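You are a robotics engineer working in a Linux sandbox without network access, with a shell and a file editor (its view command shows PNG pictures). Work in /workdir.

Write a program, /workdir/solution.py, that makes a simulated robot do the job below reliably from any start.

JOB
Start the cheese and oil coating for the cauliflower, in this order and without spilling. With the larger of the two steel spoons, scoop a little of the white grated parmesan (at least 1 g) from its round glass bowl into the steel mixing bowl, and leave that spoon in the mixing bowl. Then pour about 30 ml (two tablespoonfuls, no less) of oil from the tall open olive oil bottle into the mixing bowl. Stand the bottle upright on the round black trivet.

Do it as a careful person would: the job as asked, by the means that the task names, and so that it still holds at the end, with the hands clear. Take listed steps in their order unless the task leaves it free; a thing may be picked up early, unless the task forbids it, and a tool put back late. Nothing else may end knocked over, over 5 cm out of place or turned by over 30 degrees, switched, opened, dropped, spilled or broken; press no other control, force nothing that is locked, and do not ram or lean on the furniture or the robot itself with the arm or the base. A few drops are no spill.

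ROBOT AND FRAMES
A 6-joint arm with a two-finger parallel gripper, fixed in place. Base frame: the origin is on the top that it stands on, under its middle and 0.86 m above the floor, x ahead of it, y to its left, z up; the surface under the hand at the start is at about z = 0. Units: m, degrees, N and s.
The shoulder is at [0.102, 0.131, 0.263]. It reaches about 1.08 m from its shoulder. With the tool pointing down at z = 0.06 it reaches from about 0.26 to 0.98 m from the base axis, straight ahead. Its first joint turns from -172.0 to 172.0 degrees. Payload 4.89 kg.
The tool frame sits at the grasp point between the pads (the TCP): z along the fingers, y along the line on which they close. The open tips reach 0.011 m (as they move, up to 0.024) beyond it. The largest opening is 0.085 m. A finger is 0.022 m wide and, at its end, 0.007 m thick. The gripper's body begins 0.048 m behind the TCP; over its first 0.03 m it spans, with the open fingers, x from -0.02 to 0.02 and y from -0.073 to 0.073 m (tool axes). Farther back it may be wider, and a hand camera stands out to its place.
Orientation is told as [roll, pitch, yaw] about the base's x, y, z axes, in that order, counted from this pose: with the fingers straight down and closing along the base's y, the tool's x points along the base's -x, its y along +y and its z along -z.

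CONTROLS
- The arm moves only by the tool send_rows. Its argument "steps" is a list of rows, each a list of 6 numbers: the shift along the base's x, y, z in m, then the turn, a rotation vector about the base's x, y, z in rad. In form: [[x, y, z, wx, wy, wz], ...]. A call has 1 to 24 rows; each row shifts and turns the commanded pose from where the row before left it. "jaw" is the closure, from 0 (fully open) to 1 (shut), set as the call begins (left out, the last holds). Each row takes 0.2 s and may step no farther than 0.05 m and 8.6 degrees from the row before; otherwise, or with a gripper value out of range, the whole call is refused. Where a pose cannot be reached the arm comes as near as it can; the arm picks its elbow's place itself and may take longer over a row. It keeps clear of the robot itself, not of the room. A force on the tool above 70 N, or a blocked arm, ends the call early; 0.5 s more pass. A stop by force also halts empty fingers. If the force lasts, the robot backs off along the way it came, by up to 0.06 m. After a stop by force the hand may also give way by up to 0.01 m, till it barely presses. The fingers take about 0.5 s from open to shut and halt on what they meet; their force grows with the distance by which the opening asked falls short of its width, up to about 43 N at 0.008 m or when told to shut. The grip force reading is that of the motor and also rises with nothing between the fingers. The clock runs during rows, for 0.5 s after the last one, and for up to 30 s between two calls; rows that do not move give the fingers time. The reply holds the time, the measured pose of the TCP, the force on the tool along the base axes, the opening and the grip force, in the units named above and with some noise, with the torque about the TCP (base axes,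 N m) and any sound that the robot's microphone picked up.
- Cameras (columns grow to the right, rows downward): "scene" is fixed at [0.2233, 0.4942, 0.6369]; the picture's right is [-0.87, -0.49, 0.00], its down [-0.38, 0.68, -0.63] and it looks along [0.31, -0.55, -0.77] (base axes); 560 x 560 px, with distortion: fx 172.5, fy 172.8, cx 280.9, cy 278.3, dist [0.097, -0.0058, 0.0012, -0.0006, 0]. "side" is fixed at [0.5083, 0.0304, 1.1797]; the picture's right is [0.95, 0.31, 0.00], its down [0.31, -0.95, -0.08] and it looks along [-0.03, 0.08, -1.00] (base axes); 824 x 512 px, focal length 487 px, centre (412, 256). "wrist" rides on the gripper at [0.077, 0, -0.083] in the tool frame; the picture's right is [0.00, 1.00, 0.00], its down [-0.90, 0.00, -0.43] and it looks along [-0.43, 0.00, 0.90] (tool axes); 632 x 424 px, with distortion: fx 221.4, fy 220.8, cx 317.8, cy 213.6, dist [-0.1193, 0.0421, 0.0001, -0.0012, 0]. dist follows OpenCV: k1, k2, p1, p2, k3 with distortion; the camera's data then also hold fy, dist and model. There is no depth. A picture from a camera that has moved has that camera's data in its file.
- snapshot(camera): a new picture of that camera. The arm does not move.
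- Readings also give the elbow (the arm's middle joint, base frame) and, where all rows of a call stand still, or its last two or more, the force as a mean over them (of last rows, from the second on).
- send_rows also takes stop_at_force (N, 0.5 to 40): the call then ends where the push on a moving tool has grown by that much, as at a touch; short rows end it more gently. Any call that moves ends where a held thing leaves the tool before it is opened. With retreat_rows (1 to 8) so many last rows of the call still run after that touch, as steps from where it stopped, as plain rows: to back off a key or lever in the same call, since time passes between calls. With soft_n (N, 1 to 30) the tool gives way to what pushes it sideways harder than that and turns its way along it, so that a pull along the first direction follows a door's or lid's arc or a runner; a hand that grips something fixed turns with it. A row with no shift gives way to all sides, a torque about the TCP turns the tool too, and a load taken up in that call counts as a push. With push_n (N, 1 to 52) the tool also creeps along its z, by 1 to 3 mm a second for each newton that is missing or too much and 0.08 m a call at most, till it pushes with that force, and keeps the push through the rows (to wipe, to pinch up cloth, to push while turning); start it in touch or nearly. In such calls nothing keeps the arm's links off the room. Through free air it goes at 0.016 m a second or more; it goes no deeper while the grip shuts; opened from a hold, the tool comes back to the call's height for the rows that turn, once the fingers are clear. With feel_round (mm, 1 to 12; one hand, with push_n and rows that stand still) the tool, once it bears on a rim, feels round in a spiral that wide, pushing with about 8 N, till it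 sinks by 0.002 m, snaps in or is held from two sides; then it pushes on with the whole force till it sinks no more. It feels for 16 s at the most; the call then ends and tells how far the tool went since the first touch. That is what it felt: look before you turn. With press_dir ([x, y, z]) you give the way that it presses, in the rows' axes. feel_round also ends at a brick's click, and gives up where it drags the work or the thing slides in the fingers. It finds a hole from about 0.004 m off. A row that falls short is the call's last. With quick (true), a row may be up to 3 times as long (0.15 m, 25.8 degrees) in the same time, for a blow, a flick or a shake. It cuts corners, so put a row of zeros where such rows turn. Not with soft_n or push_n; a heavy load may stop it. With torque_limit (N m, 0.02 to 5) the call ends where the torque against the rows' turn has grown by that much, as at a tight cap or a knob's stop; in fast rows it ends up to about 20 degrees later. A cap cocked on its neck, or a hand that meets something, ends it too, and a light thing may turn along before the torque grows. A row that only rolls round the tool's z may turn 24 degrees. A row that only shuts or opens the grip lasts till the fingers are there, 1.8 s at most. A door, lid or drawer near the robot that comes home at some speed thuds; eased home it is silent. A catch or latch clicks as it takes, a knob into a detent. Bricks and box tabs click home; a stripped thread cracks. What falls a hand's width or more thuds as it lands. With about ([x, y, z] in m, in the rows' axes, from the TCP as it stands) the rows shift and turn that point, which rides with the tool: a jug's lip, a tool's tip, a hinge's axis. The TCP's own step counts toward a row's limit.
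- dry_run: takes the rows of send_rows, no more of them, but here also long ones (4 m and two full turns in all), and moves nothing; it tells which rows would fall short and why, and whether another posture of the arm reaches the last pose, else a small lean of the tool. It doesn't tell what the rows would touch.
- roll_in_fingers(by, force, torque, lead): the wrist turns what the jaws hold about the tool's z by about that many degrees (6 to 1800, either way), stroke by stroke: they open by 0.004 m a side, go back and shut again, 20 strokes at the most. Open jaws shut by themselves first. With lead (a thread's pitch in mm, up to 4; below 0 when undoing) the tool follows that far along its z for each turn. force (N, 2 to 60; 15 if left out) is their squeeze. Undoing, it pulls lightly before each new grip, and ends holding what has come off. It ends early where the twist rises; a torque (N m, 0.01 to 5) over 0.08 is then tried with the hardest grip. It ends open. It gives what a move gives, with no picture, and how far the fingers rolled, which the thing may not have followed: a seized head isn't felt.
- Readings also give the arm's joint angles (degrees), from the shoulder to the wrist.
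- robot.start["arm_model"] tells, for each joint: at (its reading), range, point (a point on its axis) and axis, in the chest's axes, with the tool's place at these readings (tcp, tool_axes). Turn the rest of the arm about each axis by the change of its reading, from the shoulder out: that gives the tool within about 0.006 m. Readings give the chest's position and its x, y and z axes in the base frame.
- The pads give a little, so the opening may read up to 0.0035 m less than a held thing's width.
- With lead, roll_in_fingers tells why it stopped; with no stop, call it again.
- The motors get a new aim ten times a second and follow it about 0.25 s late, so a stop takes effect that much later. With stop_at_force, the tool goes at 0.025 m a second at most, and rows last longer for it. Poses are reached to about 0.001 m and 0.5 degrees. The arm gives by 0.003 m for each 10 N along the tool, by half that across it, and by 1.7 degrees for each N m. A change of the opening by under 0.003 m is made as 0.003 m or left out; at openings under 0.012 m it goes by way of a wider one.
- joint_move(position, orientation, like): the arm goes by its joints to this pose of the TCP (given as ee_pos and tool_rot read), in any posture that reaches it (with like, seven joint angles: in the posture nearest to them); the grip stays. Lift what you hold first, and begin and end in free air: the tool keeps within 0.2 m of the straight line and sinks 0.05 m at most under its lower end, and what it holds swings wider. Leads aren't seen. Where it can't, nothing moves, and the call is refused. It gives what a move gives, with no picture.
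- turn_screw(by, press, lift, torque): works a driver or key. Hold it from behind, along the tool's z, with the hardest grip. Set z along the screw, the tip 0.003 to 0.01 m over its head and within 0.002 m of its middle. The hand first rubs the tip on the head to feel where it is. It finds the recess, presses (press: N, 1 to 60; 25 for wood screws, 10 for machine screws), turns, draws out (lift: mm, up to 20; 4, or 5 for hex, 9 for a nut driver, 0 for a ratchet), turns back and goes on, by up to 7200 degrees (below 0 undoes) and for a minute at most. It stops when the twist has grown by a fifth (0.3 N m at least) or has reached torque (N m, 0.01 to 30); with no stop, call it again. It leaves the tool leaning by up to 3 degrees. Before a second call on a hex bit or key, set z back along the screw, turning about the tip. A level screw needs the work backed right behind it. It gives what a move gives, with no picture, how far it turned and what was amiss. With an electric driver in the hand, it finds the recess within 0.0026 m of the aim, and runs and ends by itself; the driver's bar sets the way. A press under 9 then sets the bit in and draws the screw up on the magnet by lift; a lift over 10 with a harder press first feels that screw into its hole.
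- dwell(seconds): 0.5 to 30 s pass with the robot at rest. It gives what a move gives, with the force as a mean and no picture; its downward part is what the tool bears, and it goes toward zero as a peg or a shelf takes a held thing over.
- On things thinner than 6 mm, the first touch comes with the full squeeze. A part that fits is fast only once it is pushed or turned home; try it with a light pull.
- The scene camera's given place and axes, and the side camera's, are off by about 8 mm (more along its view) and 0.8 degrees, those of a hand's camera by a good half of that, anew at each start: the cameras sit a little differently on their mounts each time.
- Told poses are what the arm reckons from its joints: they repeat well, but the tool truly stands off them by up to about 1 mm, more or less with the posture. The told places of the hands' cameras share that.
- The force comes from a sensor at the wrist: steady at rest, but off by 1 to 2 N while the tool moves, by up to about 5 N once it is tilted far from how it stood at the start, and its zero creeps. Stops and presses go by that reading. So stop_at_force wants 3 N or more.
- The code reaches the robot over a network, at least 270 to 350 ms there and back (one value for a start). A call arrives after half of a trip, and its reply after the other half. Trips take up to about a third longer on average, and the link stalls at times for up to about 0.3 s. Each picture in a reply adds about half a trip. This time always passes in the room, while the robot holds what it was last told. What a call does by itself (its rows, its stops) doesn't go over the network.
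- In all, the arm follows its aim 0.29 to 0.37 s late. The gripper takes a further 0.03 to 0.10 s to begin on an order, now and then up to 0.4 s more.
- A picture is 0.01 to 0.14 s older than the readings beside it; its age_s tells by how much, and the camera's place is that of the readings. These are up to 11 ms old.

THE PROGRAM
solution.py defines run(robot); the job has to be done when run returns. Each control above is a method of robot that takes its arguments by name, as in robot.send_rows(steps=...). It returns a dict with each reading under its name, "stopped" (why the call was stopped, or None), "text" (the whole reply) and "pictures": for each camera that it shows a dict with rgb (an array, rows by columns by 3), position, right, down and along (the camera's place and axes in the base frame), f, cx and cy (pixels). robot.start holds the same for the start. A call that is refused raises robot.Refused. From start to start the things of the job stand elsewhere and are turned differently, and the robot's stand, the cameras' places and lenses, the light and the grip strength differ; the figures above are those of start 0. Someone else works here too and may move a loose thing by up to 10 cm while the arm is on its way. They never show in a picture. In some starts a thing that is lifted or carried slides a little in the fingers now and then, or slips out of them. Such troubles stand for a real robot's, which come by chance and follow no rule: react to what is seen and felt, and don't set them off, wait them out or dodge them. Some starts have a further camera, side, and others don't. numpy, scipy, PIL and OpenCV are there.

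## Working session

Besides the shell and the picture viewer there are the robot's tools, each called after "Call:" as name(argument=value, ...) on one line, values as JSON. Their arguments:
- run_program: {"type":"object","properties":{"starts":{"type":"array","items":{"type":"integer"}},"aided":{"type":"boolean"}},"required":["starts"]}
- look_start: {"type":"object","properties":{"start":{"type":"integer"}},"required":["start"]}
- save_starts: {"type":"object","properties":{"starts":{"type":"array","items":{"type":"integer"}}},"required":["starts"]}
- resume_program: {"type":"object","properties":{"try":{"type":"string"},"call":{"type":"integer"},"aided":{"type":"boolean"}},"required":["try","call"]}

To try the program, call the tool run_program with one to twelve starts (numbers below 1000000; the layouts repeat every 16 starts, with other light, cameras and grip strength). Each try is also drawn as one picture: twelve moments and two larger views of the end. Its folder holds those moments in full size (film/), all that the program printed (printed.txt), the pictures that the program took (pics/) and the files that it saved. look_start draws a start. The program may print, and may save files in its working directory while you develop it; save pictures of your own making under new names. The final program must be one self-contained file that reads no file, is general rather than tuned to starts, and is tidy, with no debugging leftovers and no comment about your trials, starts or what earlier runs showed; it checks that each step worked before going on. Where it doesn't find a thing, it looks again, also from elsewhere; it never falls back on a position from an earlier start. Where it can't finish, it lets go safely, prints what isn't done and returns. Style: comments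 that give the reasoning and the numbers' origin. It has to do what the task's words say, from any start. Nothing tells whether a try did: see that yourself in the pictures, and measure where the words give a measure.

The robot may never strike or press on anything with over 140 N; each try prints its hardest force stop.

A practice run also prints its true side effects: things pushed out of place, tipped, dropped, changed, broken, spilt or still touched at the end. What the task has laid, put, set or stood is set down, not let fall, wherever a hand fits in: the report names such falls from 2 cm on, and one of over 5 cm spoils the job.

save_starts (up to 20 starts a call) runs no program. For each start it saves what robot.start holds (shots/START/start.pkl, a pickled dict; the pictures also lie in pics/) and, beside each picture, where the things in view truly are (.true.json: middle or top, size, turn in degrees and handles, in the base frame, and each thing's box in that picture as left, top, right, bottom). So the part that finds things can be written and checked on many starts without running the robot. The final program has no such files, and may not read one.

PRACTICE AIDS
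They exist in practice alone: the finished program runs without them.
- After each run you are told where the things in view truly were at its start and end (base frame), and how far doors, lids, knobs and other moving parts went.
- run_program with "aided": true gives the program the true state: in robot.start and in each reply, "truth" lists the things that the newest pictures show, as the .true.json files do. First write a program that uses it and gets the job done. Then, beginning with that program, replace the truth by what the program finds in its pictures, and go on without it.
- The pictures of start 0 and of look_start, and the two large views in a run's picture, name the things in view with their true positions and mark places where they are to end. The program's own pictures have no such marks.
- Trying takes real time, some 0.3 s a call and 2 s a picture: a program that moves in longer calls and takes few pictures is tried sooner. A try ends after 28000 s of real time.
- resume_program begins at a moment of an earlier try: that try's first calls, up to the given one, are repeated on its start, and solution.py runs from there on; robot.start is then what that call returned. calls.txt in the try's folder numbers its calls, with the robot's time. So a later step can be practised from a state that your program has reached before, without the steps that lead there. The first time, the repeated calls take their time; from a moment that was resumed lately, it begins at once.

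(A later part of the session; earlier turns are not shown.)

View /workdir/runs/044_start467/film.png

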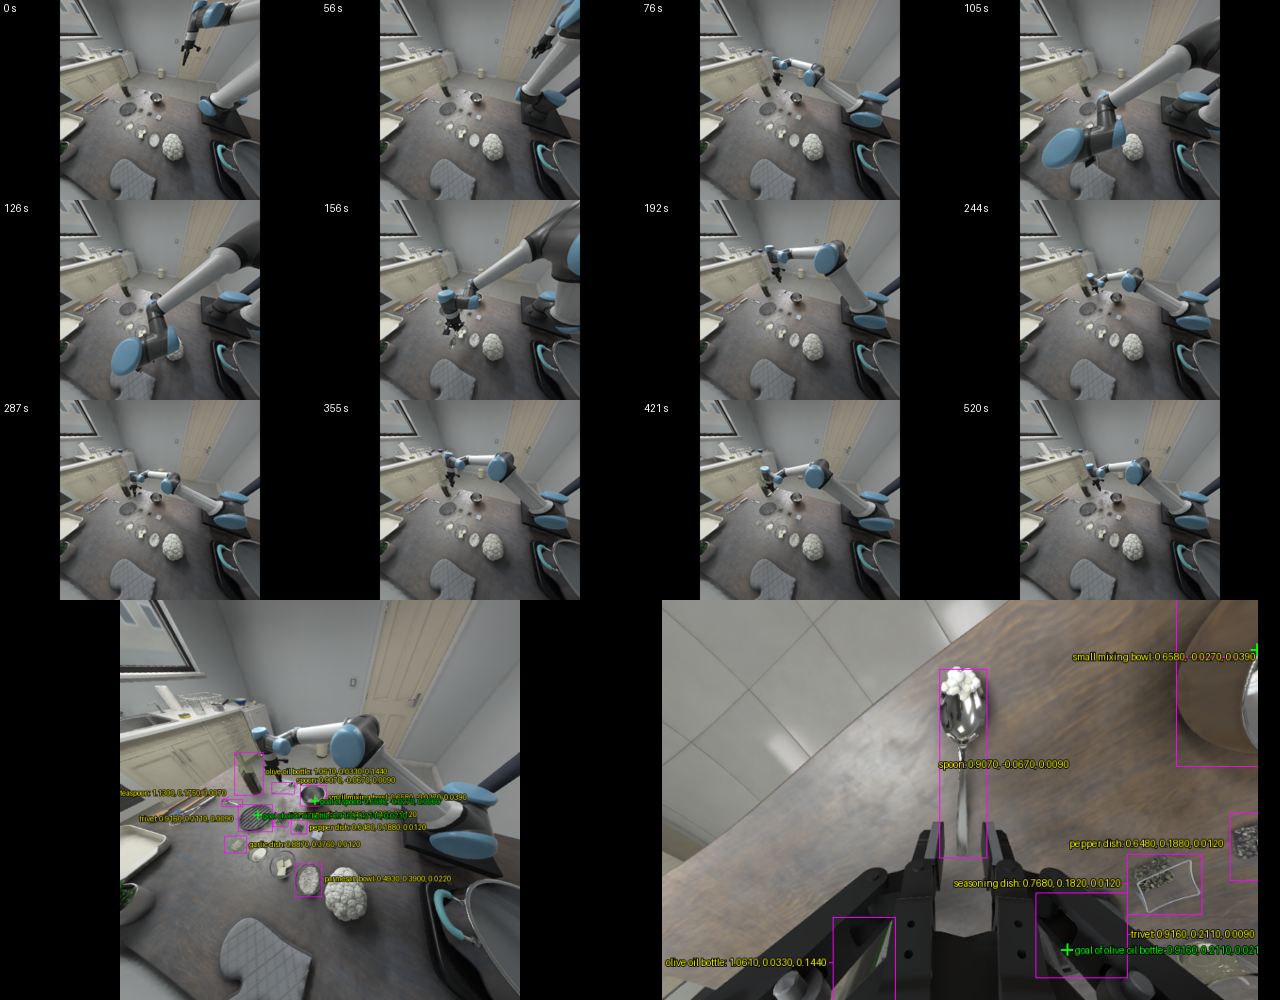

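View /tmp/a.png

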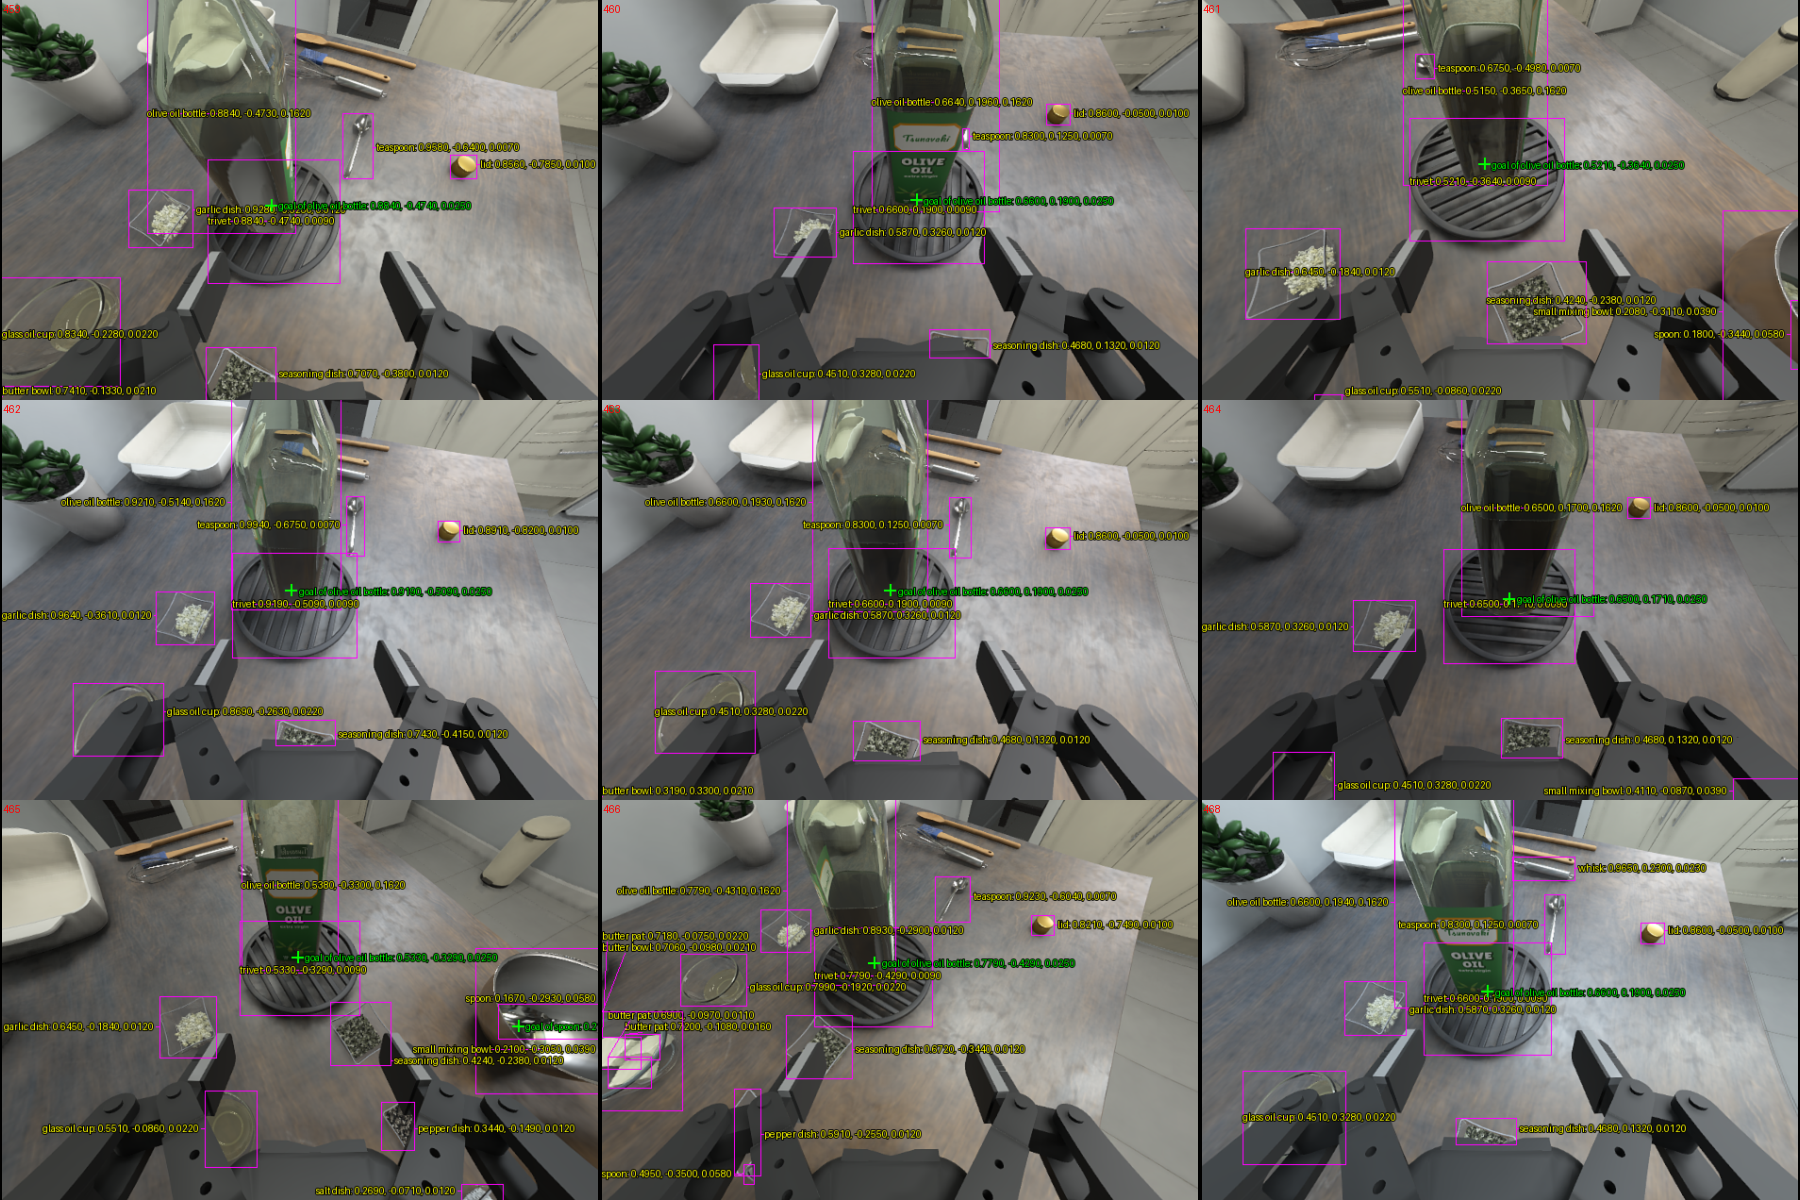

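View /tmp/b.png

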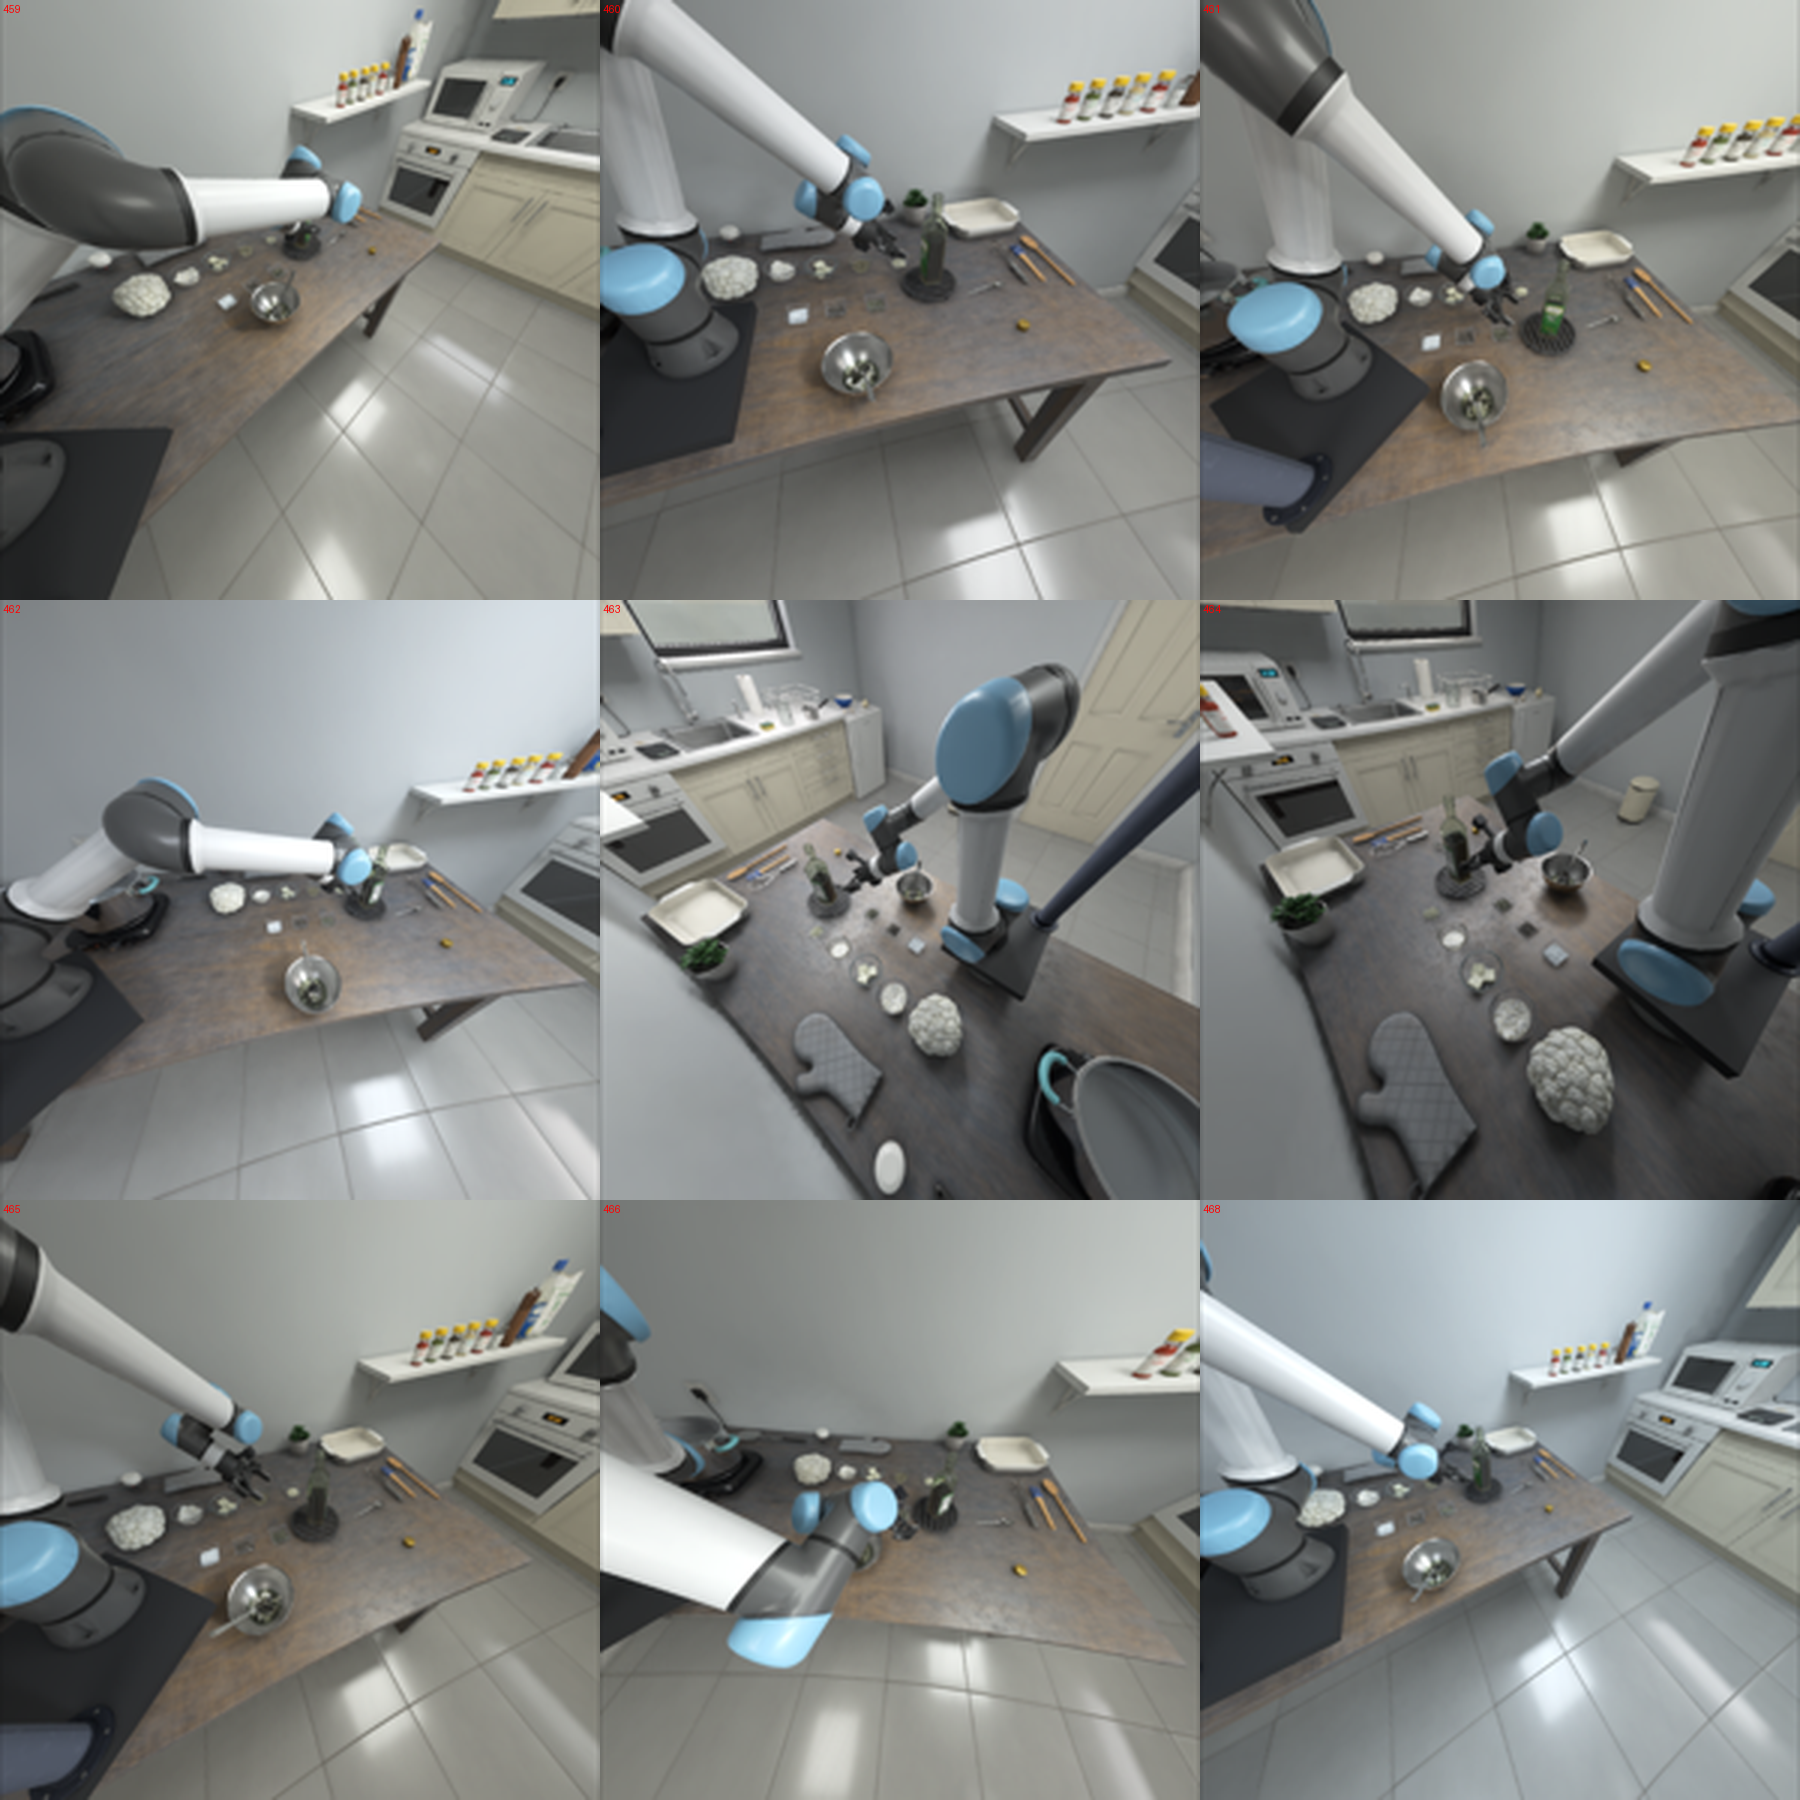

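View /tmp/c.png

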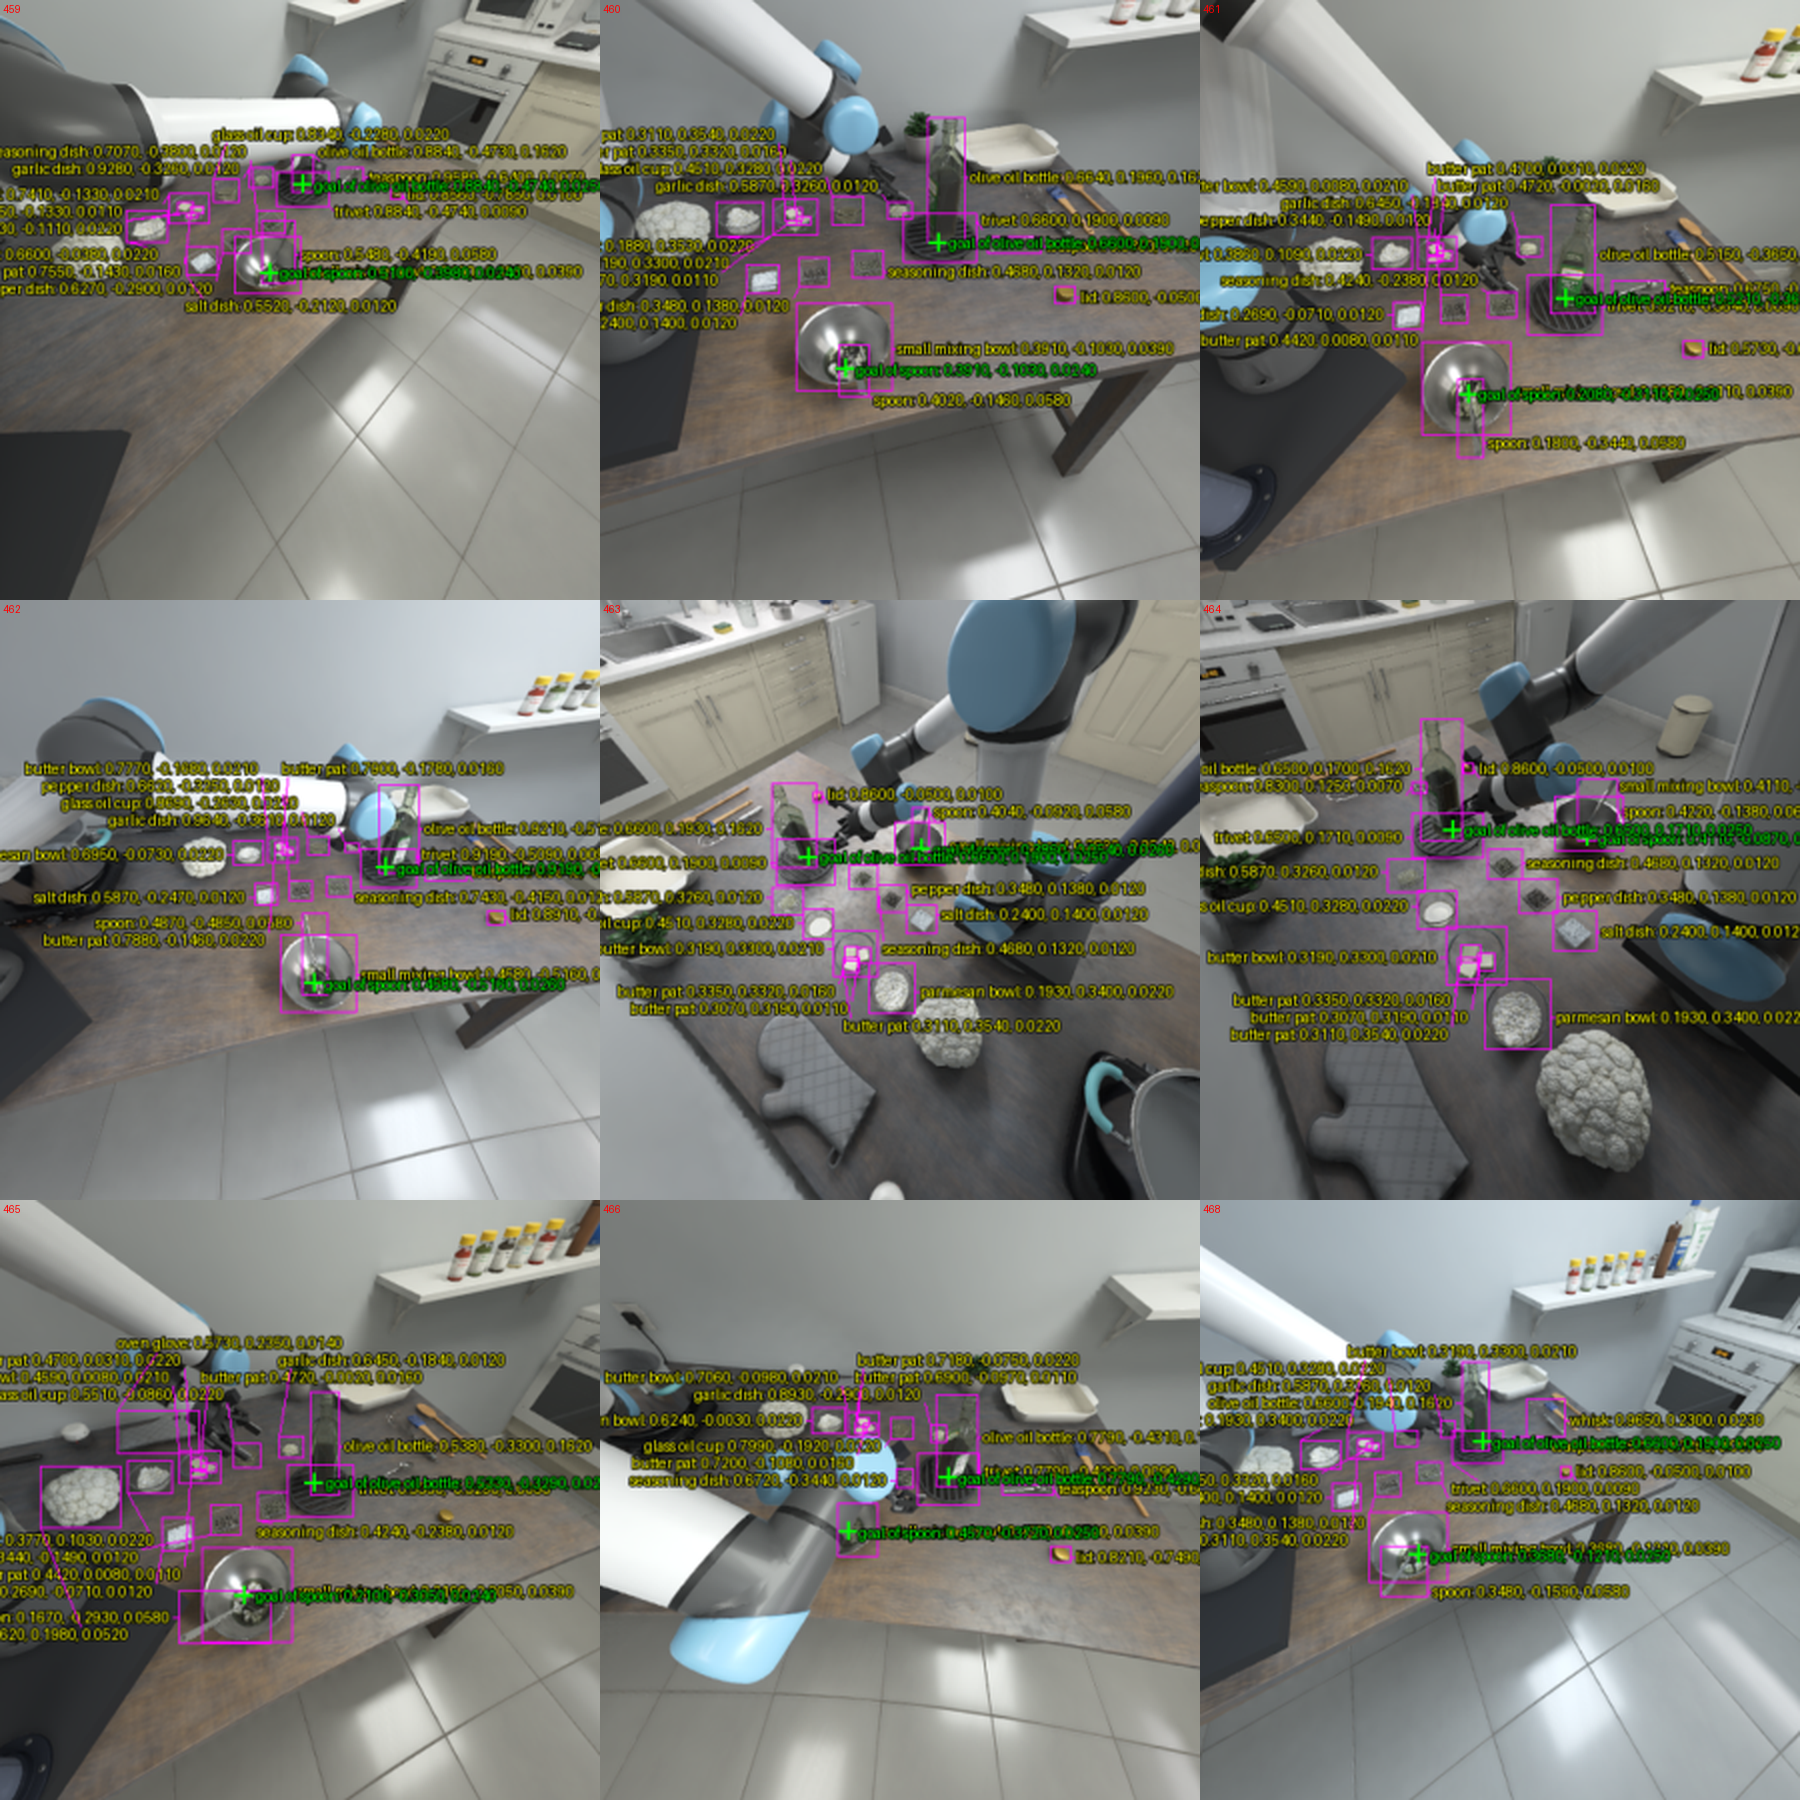

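```bash
cd /workdir; sed -n 1324,1445p solution.py; sed -n 1501,1545p solution.py; sed -n 1868,1894p solution.py; tail -75 runs/044_start467/calls.txt | tr '\n' ';'; python3 -m py_compile solution.py && echo compiles; grep -n "open(\|pickle\|imwrite\|truth" solution.py
```

```text
def check_hold(worker):
    """To scoop, the tip must be known to a few millimetres and the fingers must clear the glass."""
    distance, angle = apart(worker.grip, SPOON_GRIP)
    if distance > 0.018 or angle > 14:
        raise Mishap('the spoon sits badly in the fingers')


def grasp_spoon(worker, along, pitches):
    """Go down to the handle at that place and take it. Tells whether the fingers got there.

    A spoon that lies face down is reckoned with as if it lay face up in the same place.
    """
    arm, spoon, pads = worker.arm, worker.places['spoon'], on_spoon(along)
    righted = inverse(FACE_DOWN) if spoon[2, 2] < 0 else np.eye(4)
    # The pads only straighten a handle that is rolled a few degrees against them, so they roll with it;
    # but not all the way, which keeps the lower finger tip down by the handle.
    roll = Rotation.from_matrix((spoon @ righted)[:3, :3]).as_euler('ZYX', degrees=True)[2]
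    askew = righted @ all_moves(roll=-0.15 * roll, pivot=pads)[0]

    def descent(option):
        """A twist, which the closing fingers undo, bridges the gap in the last joint's range; a pitch adds reach."""
        grasp = all_moves(azimuth=option[0], pivot=apply(spoon, pads))[0] @ spoon @ askew @ spoon_grip(along, option[1])
        grasp = shifted(grasp, max(0.0015 - apply(grasp, FINGER_TIPS)[:, 2].min(), 0) * UP)
        return line(shifted(grasp, LIFT * UP), grasp)

    option = worker.choose(list(product(range(-18, 19, 6), pitches)), descent, lambda option: np.abs(option).sum() / 100,
                           without=['spoon', 'mixing bowl'], floor=-1)
    worker.travel(descent(option)[0])
    if (spoon @ righted)[2, 3] < 0.01:        # in a bowl, too little of it shows for this check
        spoon, score = fit_spoon([worker.look()], spoon, [0.001, 0.001, 0, 0.7, 0, 0])
        if score < 0.8 * LIES:
            raise Mishap('the spoon is no longer where it lay')
    path, grip = descent(option), spoon_grip(along, option[1])
    arm.follow(path, speed=0.025, stop_at_force=5)
    if arm.tool[2, 3] > path[-1][2, 3] + 0.004:
        arm.go(path[:1], speed=0.08)
        return False
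    worker.take('spoon', shifted(grip, (arm.tool - spoon @ askew @ grip)[2, 3] * UP), 0.004, 0.014)
    return True


def pick_spoon(worker):
    face_down = worker.places['spoon'][2, 2] < 0
    holds = [(END_HOLD, (-25,))] if face_down else []
    holds += [(along, (0, 9, -9, 22, -22)) for along in HOLDS]
    if not any(grasp_spoon(worker, *hold) for hold in holds):
        raise Mishap('the fingers do not get down to the spoon')
    worker.arm.go([shifted(worker.arm.aim, LIFT * UP)], speed=0.08)
    if face_down:
        raise Mishap('the spoon is face down')
    worker.look()
    gauge_spoon(worker)


def lay_spoon(worker):
    """Lay the spoon where it first lay, or end for end there; twisted or nearer only as far as the arm needs.

    It may hang straight down, so it travels that far over the bowls; then the pads swing down round its tip.
    One that is held by its end is face down. The hand first pitches it 10 degrees past the upright,
    and comes upright itself during the swing, so that the table turns the spoon over between the pads.
    While it stands steeper than 50 degrees, its tip would wedge if pushed, so it is dragged 1 mm a degree,
    within the spoon's own place. The wrist is low then, so room counts for more, also from the mixing bowl.
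    """
    arm, first = worker.arm, worker.homes['spoon']
    over = apply(worker.first_grip, TIP_REACH * UP)[0] < (END_HOLD + HOLDS[1]) / 2
    along = END_HOLD if over else HOLDS[0]
    reach = SPOON_TIP[0] - along
    height = BOWL_HEIGHT + reach + TIP_REACH + 0.02

    def swinging(option):
        end, twist, nearer = option
        home = standing(first[:3, 3] - nearer * heading(azimuth_of(first[:3, 3])), azimuth_of(first[:3, 0]) + end + twist)
        path = []
        for angle in range(80 if over else 90, -1, -10):
            ahead = reach * (1 - cos(angle)) + over * 0.001 * (max(angle, 50) - 75)
            path.append(home @ shifted(spoon_grip(along, over * min(1.25 * angle, 75), over * 180),
                                       ahead * X + (reach * sin(angle) + 0.002) * UP))
        return [shifted(path[0], (height - path[0][2, 3]) * UP), shifted(path[0], 0.01 * UP), *path]

    for inward in np.arange(0, 0.2, 0.02):    # at the edge of its reach the arm can only rise by drawing in
        raised = shifted(arm.aim, max(height - arm.aim[2, 3], 0) * UP - inward * flat(arm.aim[:3, 3]))
        if joints_for(raised, arm.posture) is not None:
            break
    arm.follow([raised], speed=0.08)
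    costs, without = ([0, 0.001, 0.6], []) if over else ([0.0003, 0.01, 4], ['mixing bowl'])
    path = swinging(worker.choose(list(product((0, 180), range(-18, 19, 6), (0, 0.03, 0.06, 0.1))), swinging,
                                  lambda option: np.abs(option) @ costs, without=without, floor=-1))
    worker.travel(path[0])
    arm.go(path[:2], speed=0.08)
    arm.holding = 0.0
    arm.follow(path[1:], stop_at_force=10)
    worker.grip = spoon_grip(along, 0, over * 180)
    worker.let_go(SPOON_OPENING)


def bring_over(worker, bowl, keys, veers, pitches, cost):
    """Carry the spoon to the start of a path in a bowl.

    Returns the way through it (azimuth, veer and steepest pitch) and the grams on the spoon.
    If the spoon slides on the way, the hand's path shifts with it, so that is checked again on arrival.
    """
    def plan():
        return worker.choose(list(product(range(0, 360, 10), veers, pitches)), lambda way: spoon_path(worker, bowl, keys, *way),
                             lambda way: cost(*way), without=[bowl], floor=-1)

    for _ in range(4):
        worker.locate(bowl, spoon_path(worker, bowl, keys, *plan())[0])
        grams = gauge_spoon(worker)
        if bowl == 'parmesan':
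            check_hold(worker)
            worker.mind_cauliflower()
        way = plan()
        worker.travel(spoon_path(worker, bowl, keys, *way)[0])
        worker.look()
        grams = min(gauge_spoon(worker), grams)           # highlights can only add to a reading
        if worker.still_there(bowl):
            path = spoon_path(worker, bowl, keys, *way)
            if worker.room(path, without=[bowl], floor=-1) > -0.02 and worker.arm.reaches(path):
                return way, grams
    raise Trouble(f'the spoon does not get over the {bowl}')


def spoon_over(worker):
    """Go to and fro with the held spoon till enough cheese is in the mixing bowl, and leave it there."""
    while True:
        way = tip_out(worker, 0.0 if enough_cheese(worker) else scoop(worker))
        if enough_cheese(worker):
            return leave_in_bowl(worker, way)
        worker.arm.retrace(spoon_path(worker, 'mixing bowl', DUMP, *way))


def add_cheese(worker):
    # Utensils are laid out where the work is, so the search begins amid bowl, trivet and bottle.
    arm, around = worker.arm, np.mean([worker.place(name) for name in ('mixing bowl', 'trivet', 'bottle')], 0)
    for _ in range(2 * ATTEMPTS):
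        try:
            if worker.load:                   # it sits badly: lay it down, to take it anew
                lay_spoon(worker)
            arm.grip(SPOON_OPENING)
            if 'spoon' in worker.places:
                around = worker.place('spoon')
                arm.go([shifted(arm.aim, max(0.16 - arm.aim[2, 3], 0.02) * UP)], speed=0.08)
            if search_spoon(worker, around) != 'mixing bowl' or not enough_cheese(worker):
                pick_spoon(worker)
                spoon_over(worker)
            return worker.done('spoon left in the bowl')
        except Mishap as mishap:
            print('Trying again:', mishap)
            worker.still_holds()
        finally:
            if enough_cheese(worker):
                worker.done('cheese into the bowl')
    raise Trouble('the spoon keeps getting away')


# ---------------------------------------------------------------- the oil

# The pads take the bottle at its middle of mass, so that it does not twist in them; they can bear
# it 20 mm off. With the fingers dipped, the wrist clears the mixing bowl.
GRIP_HEIGHT, SLIDE = 0.12, 0.02
BODY_GAP = 0.055, 0.066                       # the opening round its 60 mm, with the give of the pads
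FOOT_HEIGHT = 0.135                           # while pouring: the lower knuckle then clears the clutter
EARLIEST_ONSET = 82                           # the tilt at which oil that reaches the shoulder begins to run
# The oil lies flat, and can be gauged, up to 7 degrees short of where it begins to run.
GAUGED_AT = np.array([-10, -9, -8])
WANTED, LEAST = 37.0, 34.0                    # ml: 30, and a margin of twice the gauge's error of up to 2 ml

def give_up(worker):
    """Put what is held back where it was taken from, or else straight down, and lift the hand clear."""
    arm = worker.arm
    if not worker.still_holds():
        return
    with suppress(Trouble):
        (lay_spoon if worker.load == 'spoon' else put_back)(worker)
    if worker.load:
        arm.holding = 0.0
        arm.follow([shifted(arm.aim, -arm.aim[2, 3] * UP)], speed=0.012, stop_at_force=4)
        worker.let_go(min(arm.gap + 0.024, FULL_OPENING))
    arm.go([shifted(arm.aim, 0.02 * UP - 0.06 * arm.aim[:3, 2])], speed=0.06)


def run(robot):
    worker, oil = Worker(robot), Oil()
    try:
        worker.survey()
        add_cheese(worker)
        add_oil(worker, oil)
        print(f'Done, with about {worker.cheese:.1f} g of cheese and {oil.poured:.0f} ml of oil as the camera gauges them.')
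    except (Trouble, robot.Refused) as trouble:
        print(f"Stopped: {trouble}. Not done: {', '.join(worker.todo)}.")
        try:
            give_up(worker)
        except (Trouble, robot.Refused) as trouble:
            print(f'The hand could not be cleared: {trouble}.')
194 382.3 s send_rows;195 385.4 s send_rows;196 386.0 s dry_run;197 388.9 s send_rows;198 389.3 s snapshot;199 393.9 s dry_run;200 397.8 s send_rows;201 398.1 s snapshot;202 399.1 s dry_run;203 401.8 s send_rows;204 402.1 s snapshot;205 404.9 s dry_run;206 405.3 s dry_run;207 407.6 s send_rows;208 408.0 s snapshot;209 413.3 s send_rows;210 414.8 s send_rows;211 417.4 s send_rows;212 417.8 s snapshot;213 420.5 s dry_run;214 421.1 s dry_run;215 424.8 s send_rows;216 428.6 s send_rows;217 428.9 s snapshot;218 431.9 s dry_run;219 432.3 s dry_run;220 434.7 s send_rows;221 435.0 s snapshot;222 436.1 s dry_run;223 439.2 s send_rows;224 443.4 s send_rows;225 447.5 s send_rows;226 447.9 s snapshot;227 449.9 s dry_run;228 450.4 s dry_run;229 453.7 s send_rows;230 454.1 s snapshot;231 455.8 s dry_run;232 456.2 s dry_run;233 458.7 s send_rows;234 459.1 s snapshot;235 460.8 s dry_run;236 461.2 s dry_run;237 463.8 s send_rows;238 464.1 s snapshot;239 465.9 s dry_run;240 466.3 s dry_run;241 468.8 s send_rows;242 469.1 s snapshot;243 470.9 s dry_run;244 471.3 s dry_run;245 473.9 s send_rows;246 474.2 s snapshot;247 476.1 s dry_run;248 476.5 s dry_run;249 479.0 s send_rows;250 479.4 s snapshot;251 481.1 s dry_run;252 481.6 s dry_run;253 484.1 s send_rows;254 484.4 s snapshot;255 486.3 s dry_run;256 486.6 s dry_run;257 489.2 s send_rows;258 489.5 s snapshot;259 492.2 s send_rows;260 494.8 s send_rows;261 495.6 s dry_run;262 496.0 s dry_run;263 500.4 s send_rows;264 504.7 s send_rows;265 507.3 s send_rows;266 515.2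 s send_rows;267 517.2 s send_rows;268 520.0 s send_rows;compiles
1255:    """1 g is asked for, and the truth may be as little as 0.6 of the estimate. With no stroke left, a smaller margin does."""
```

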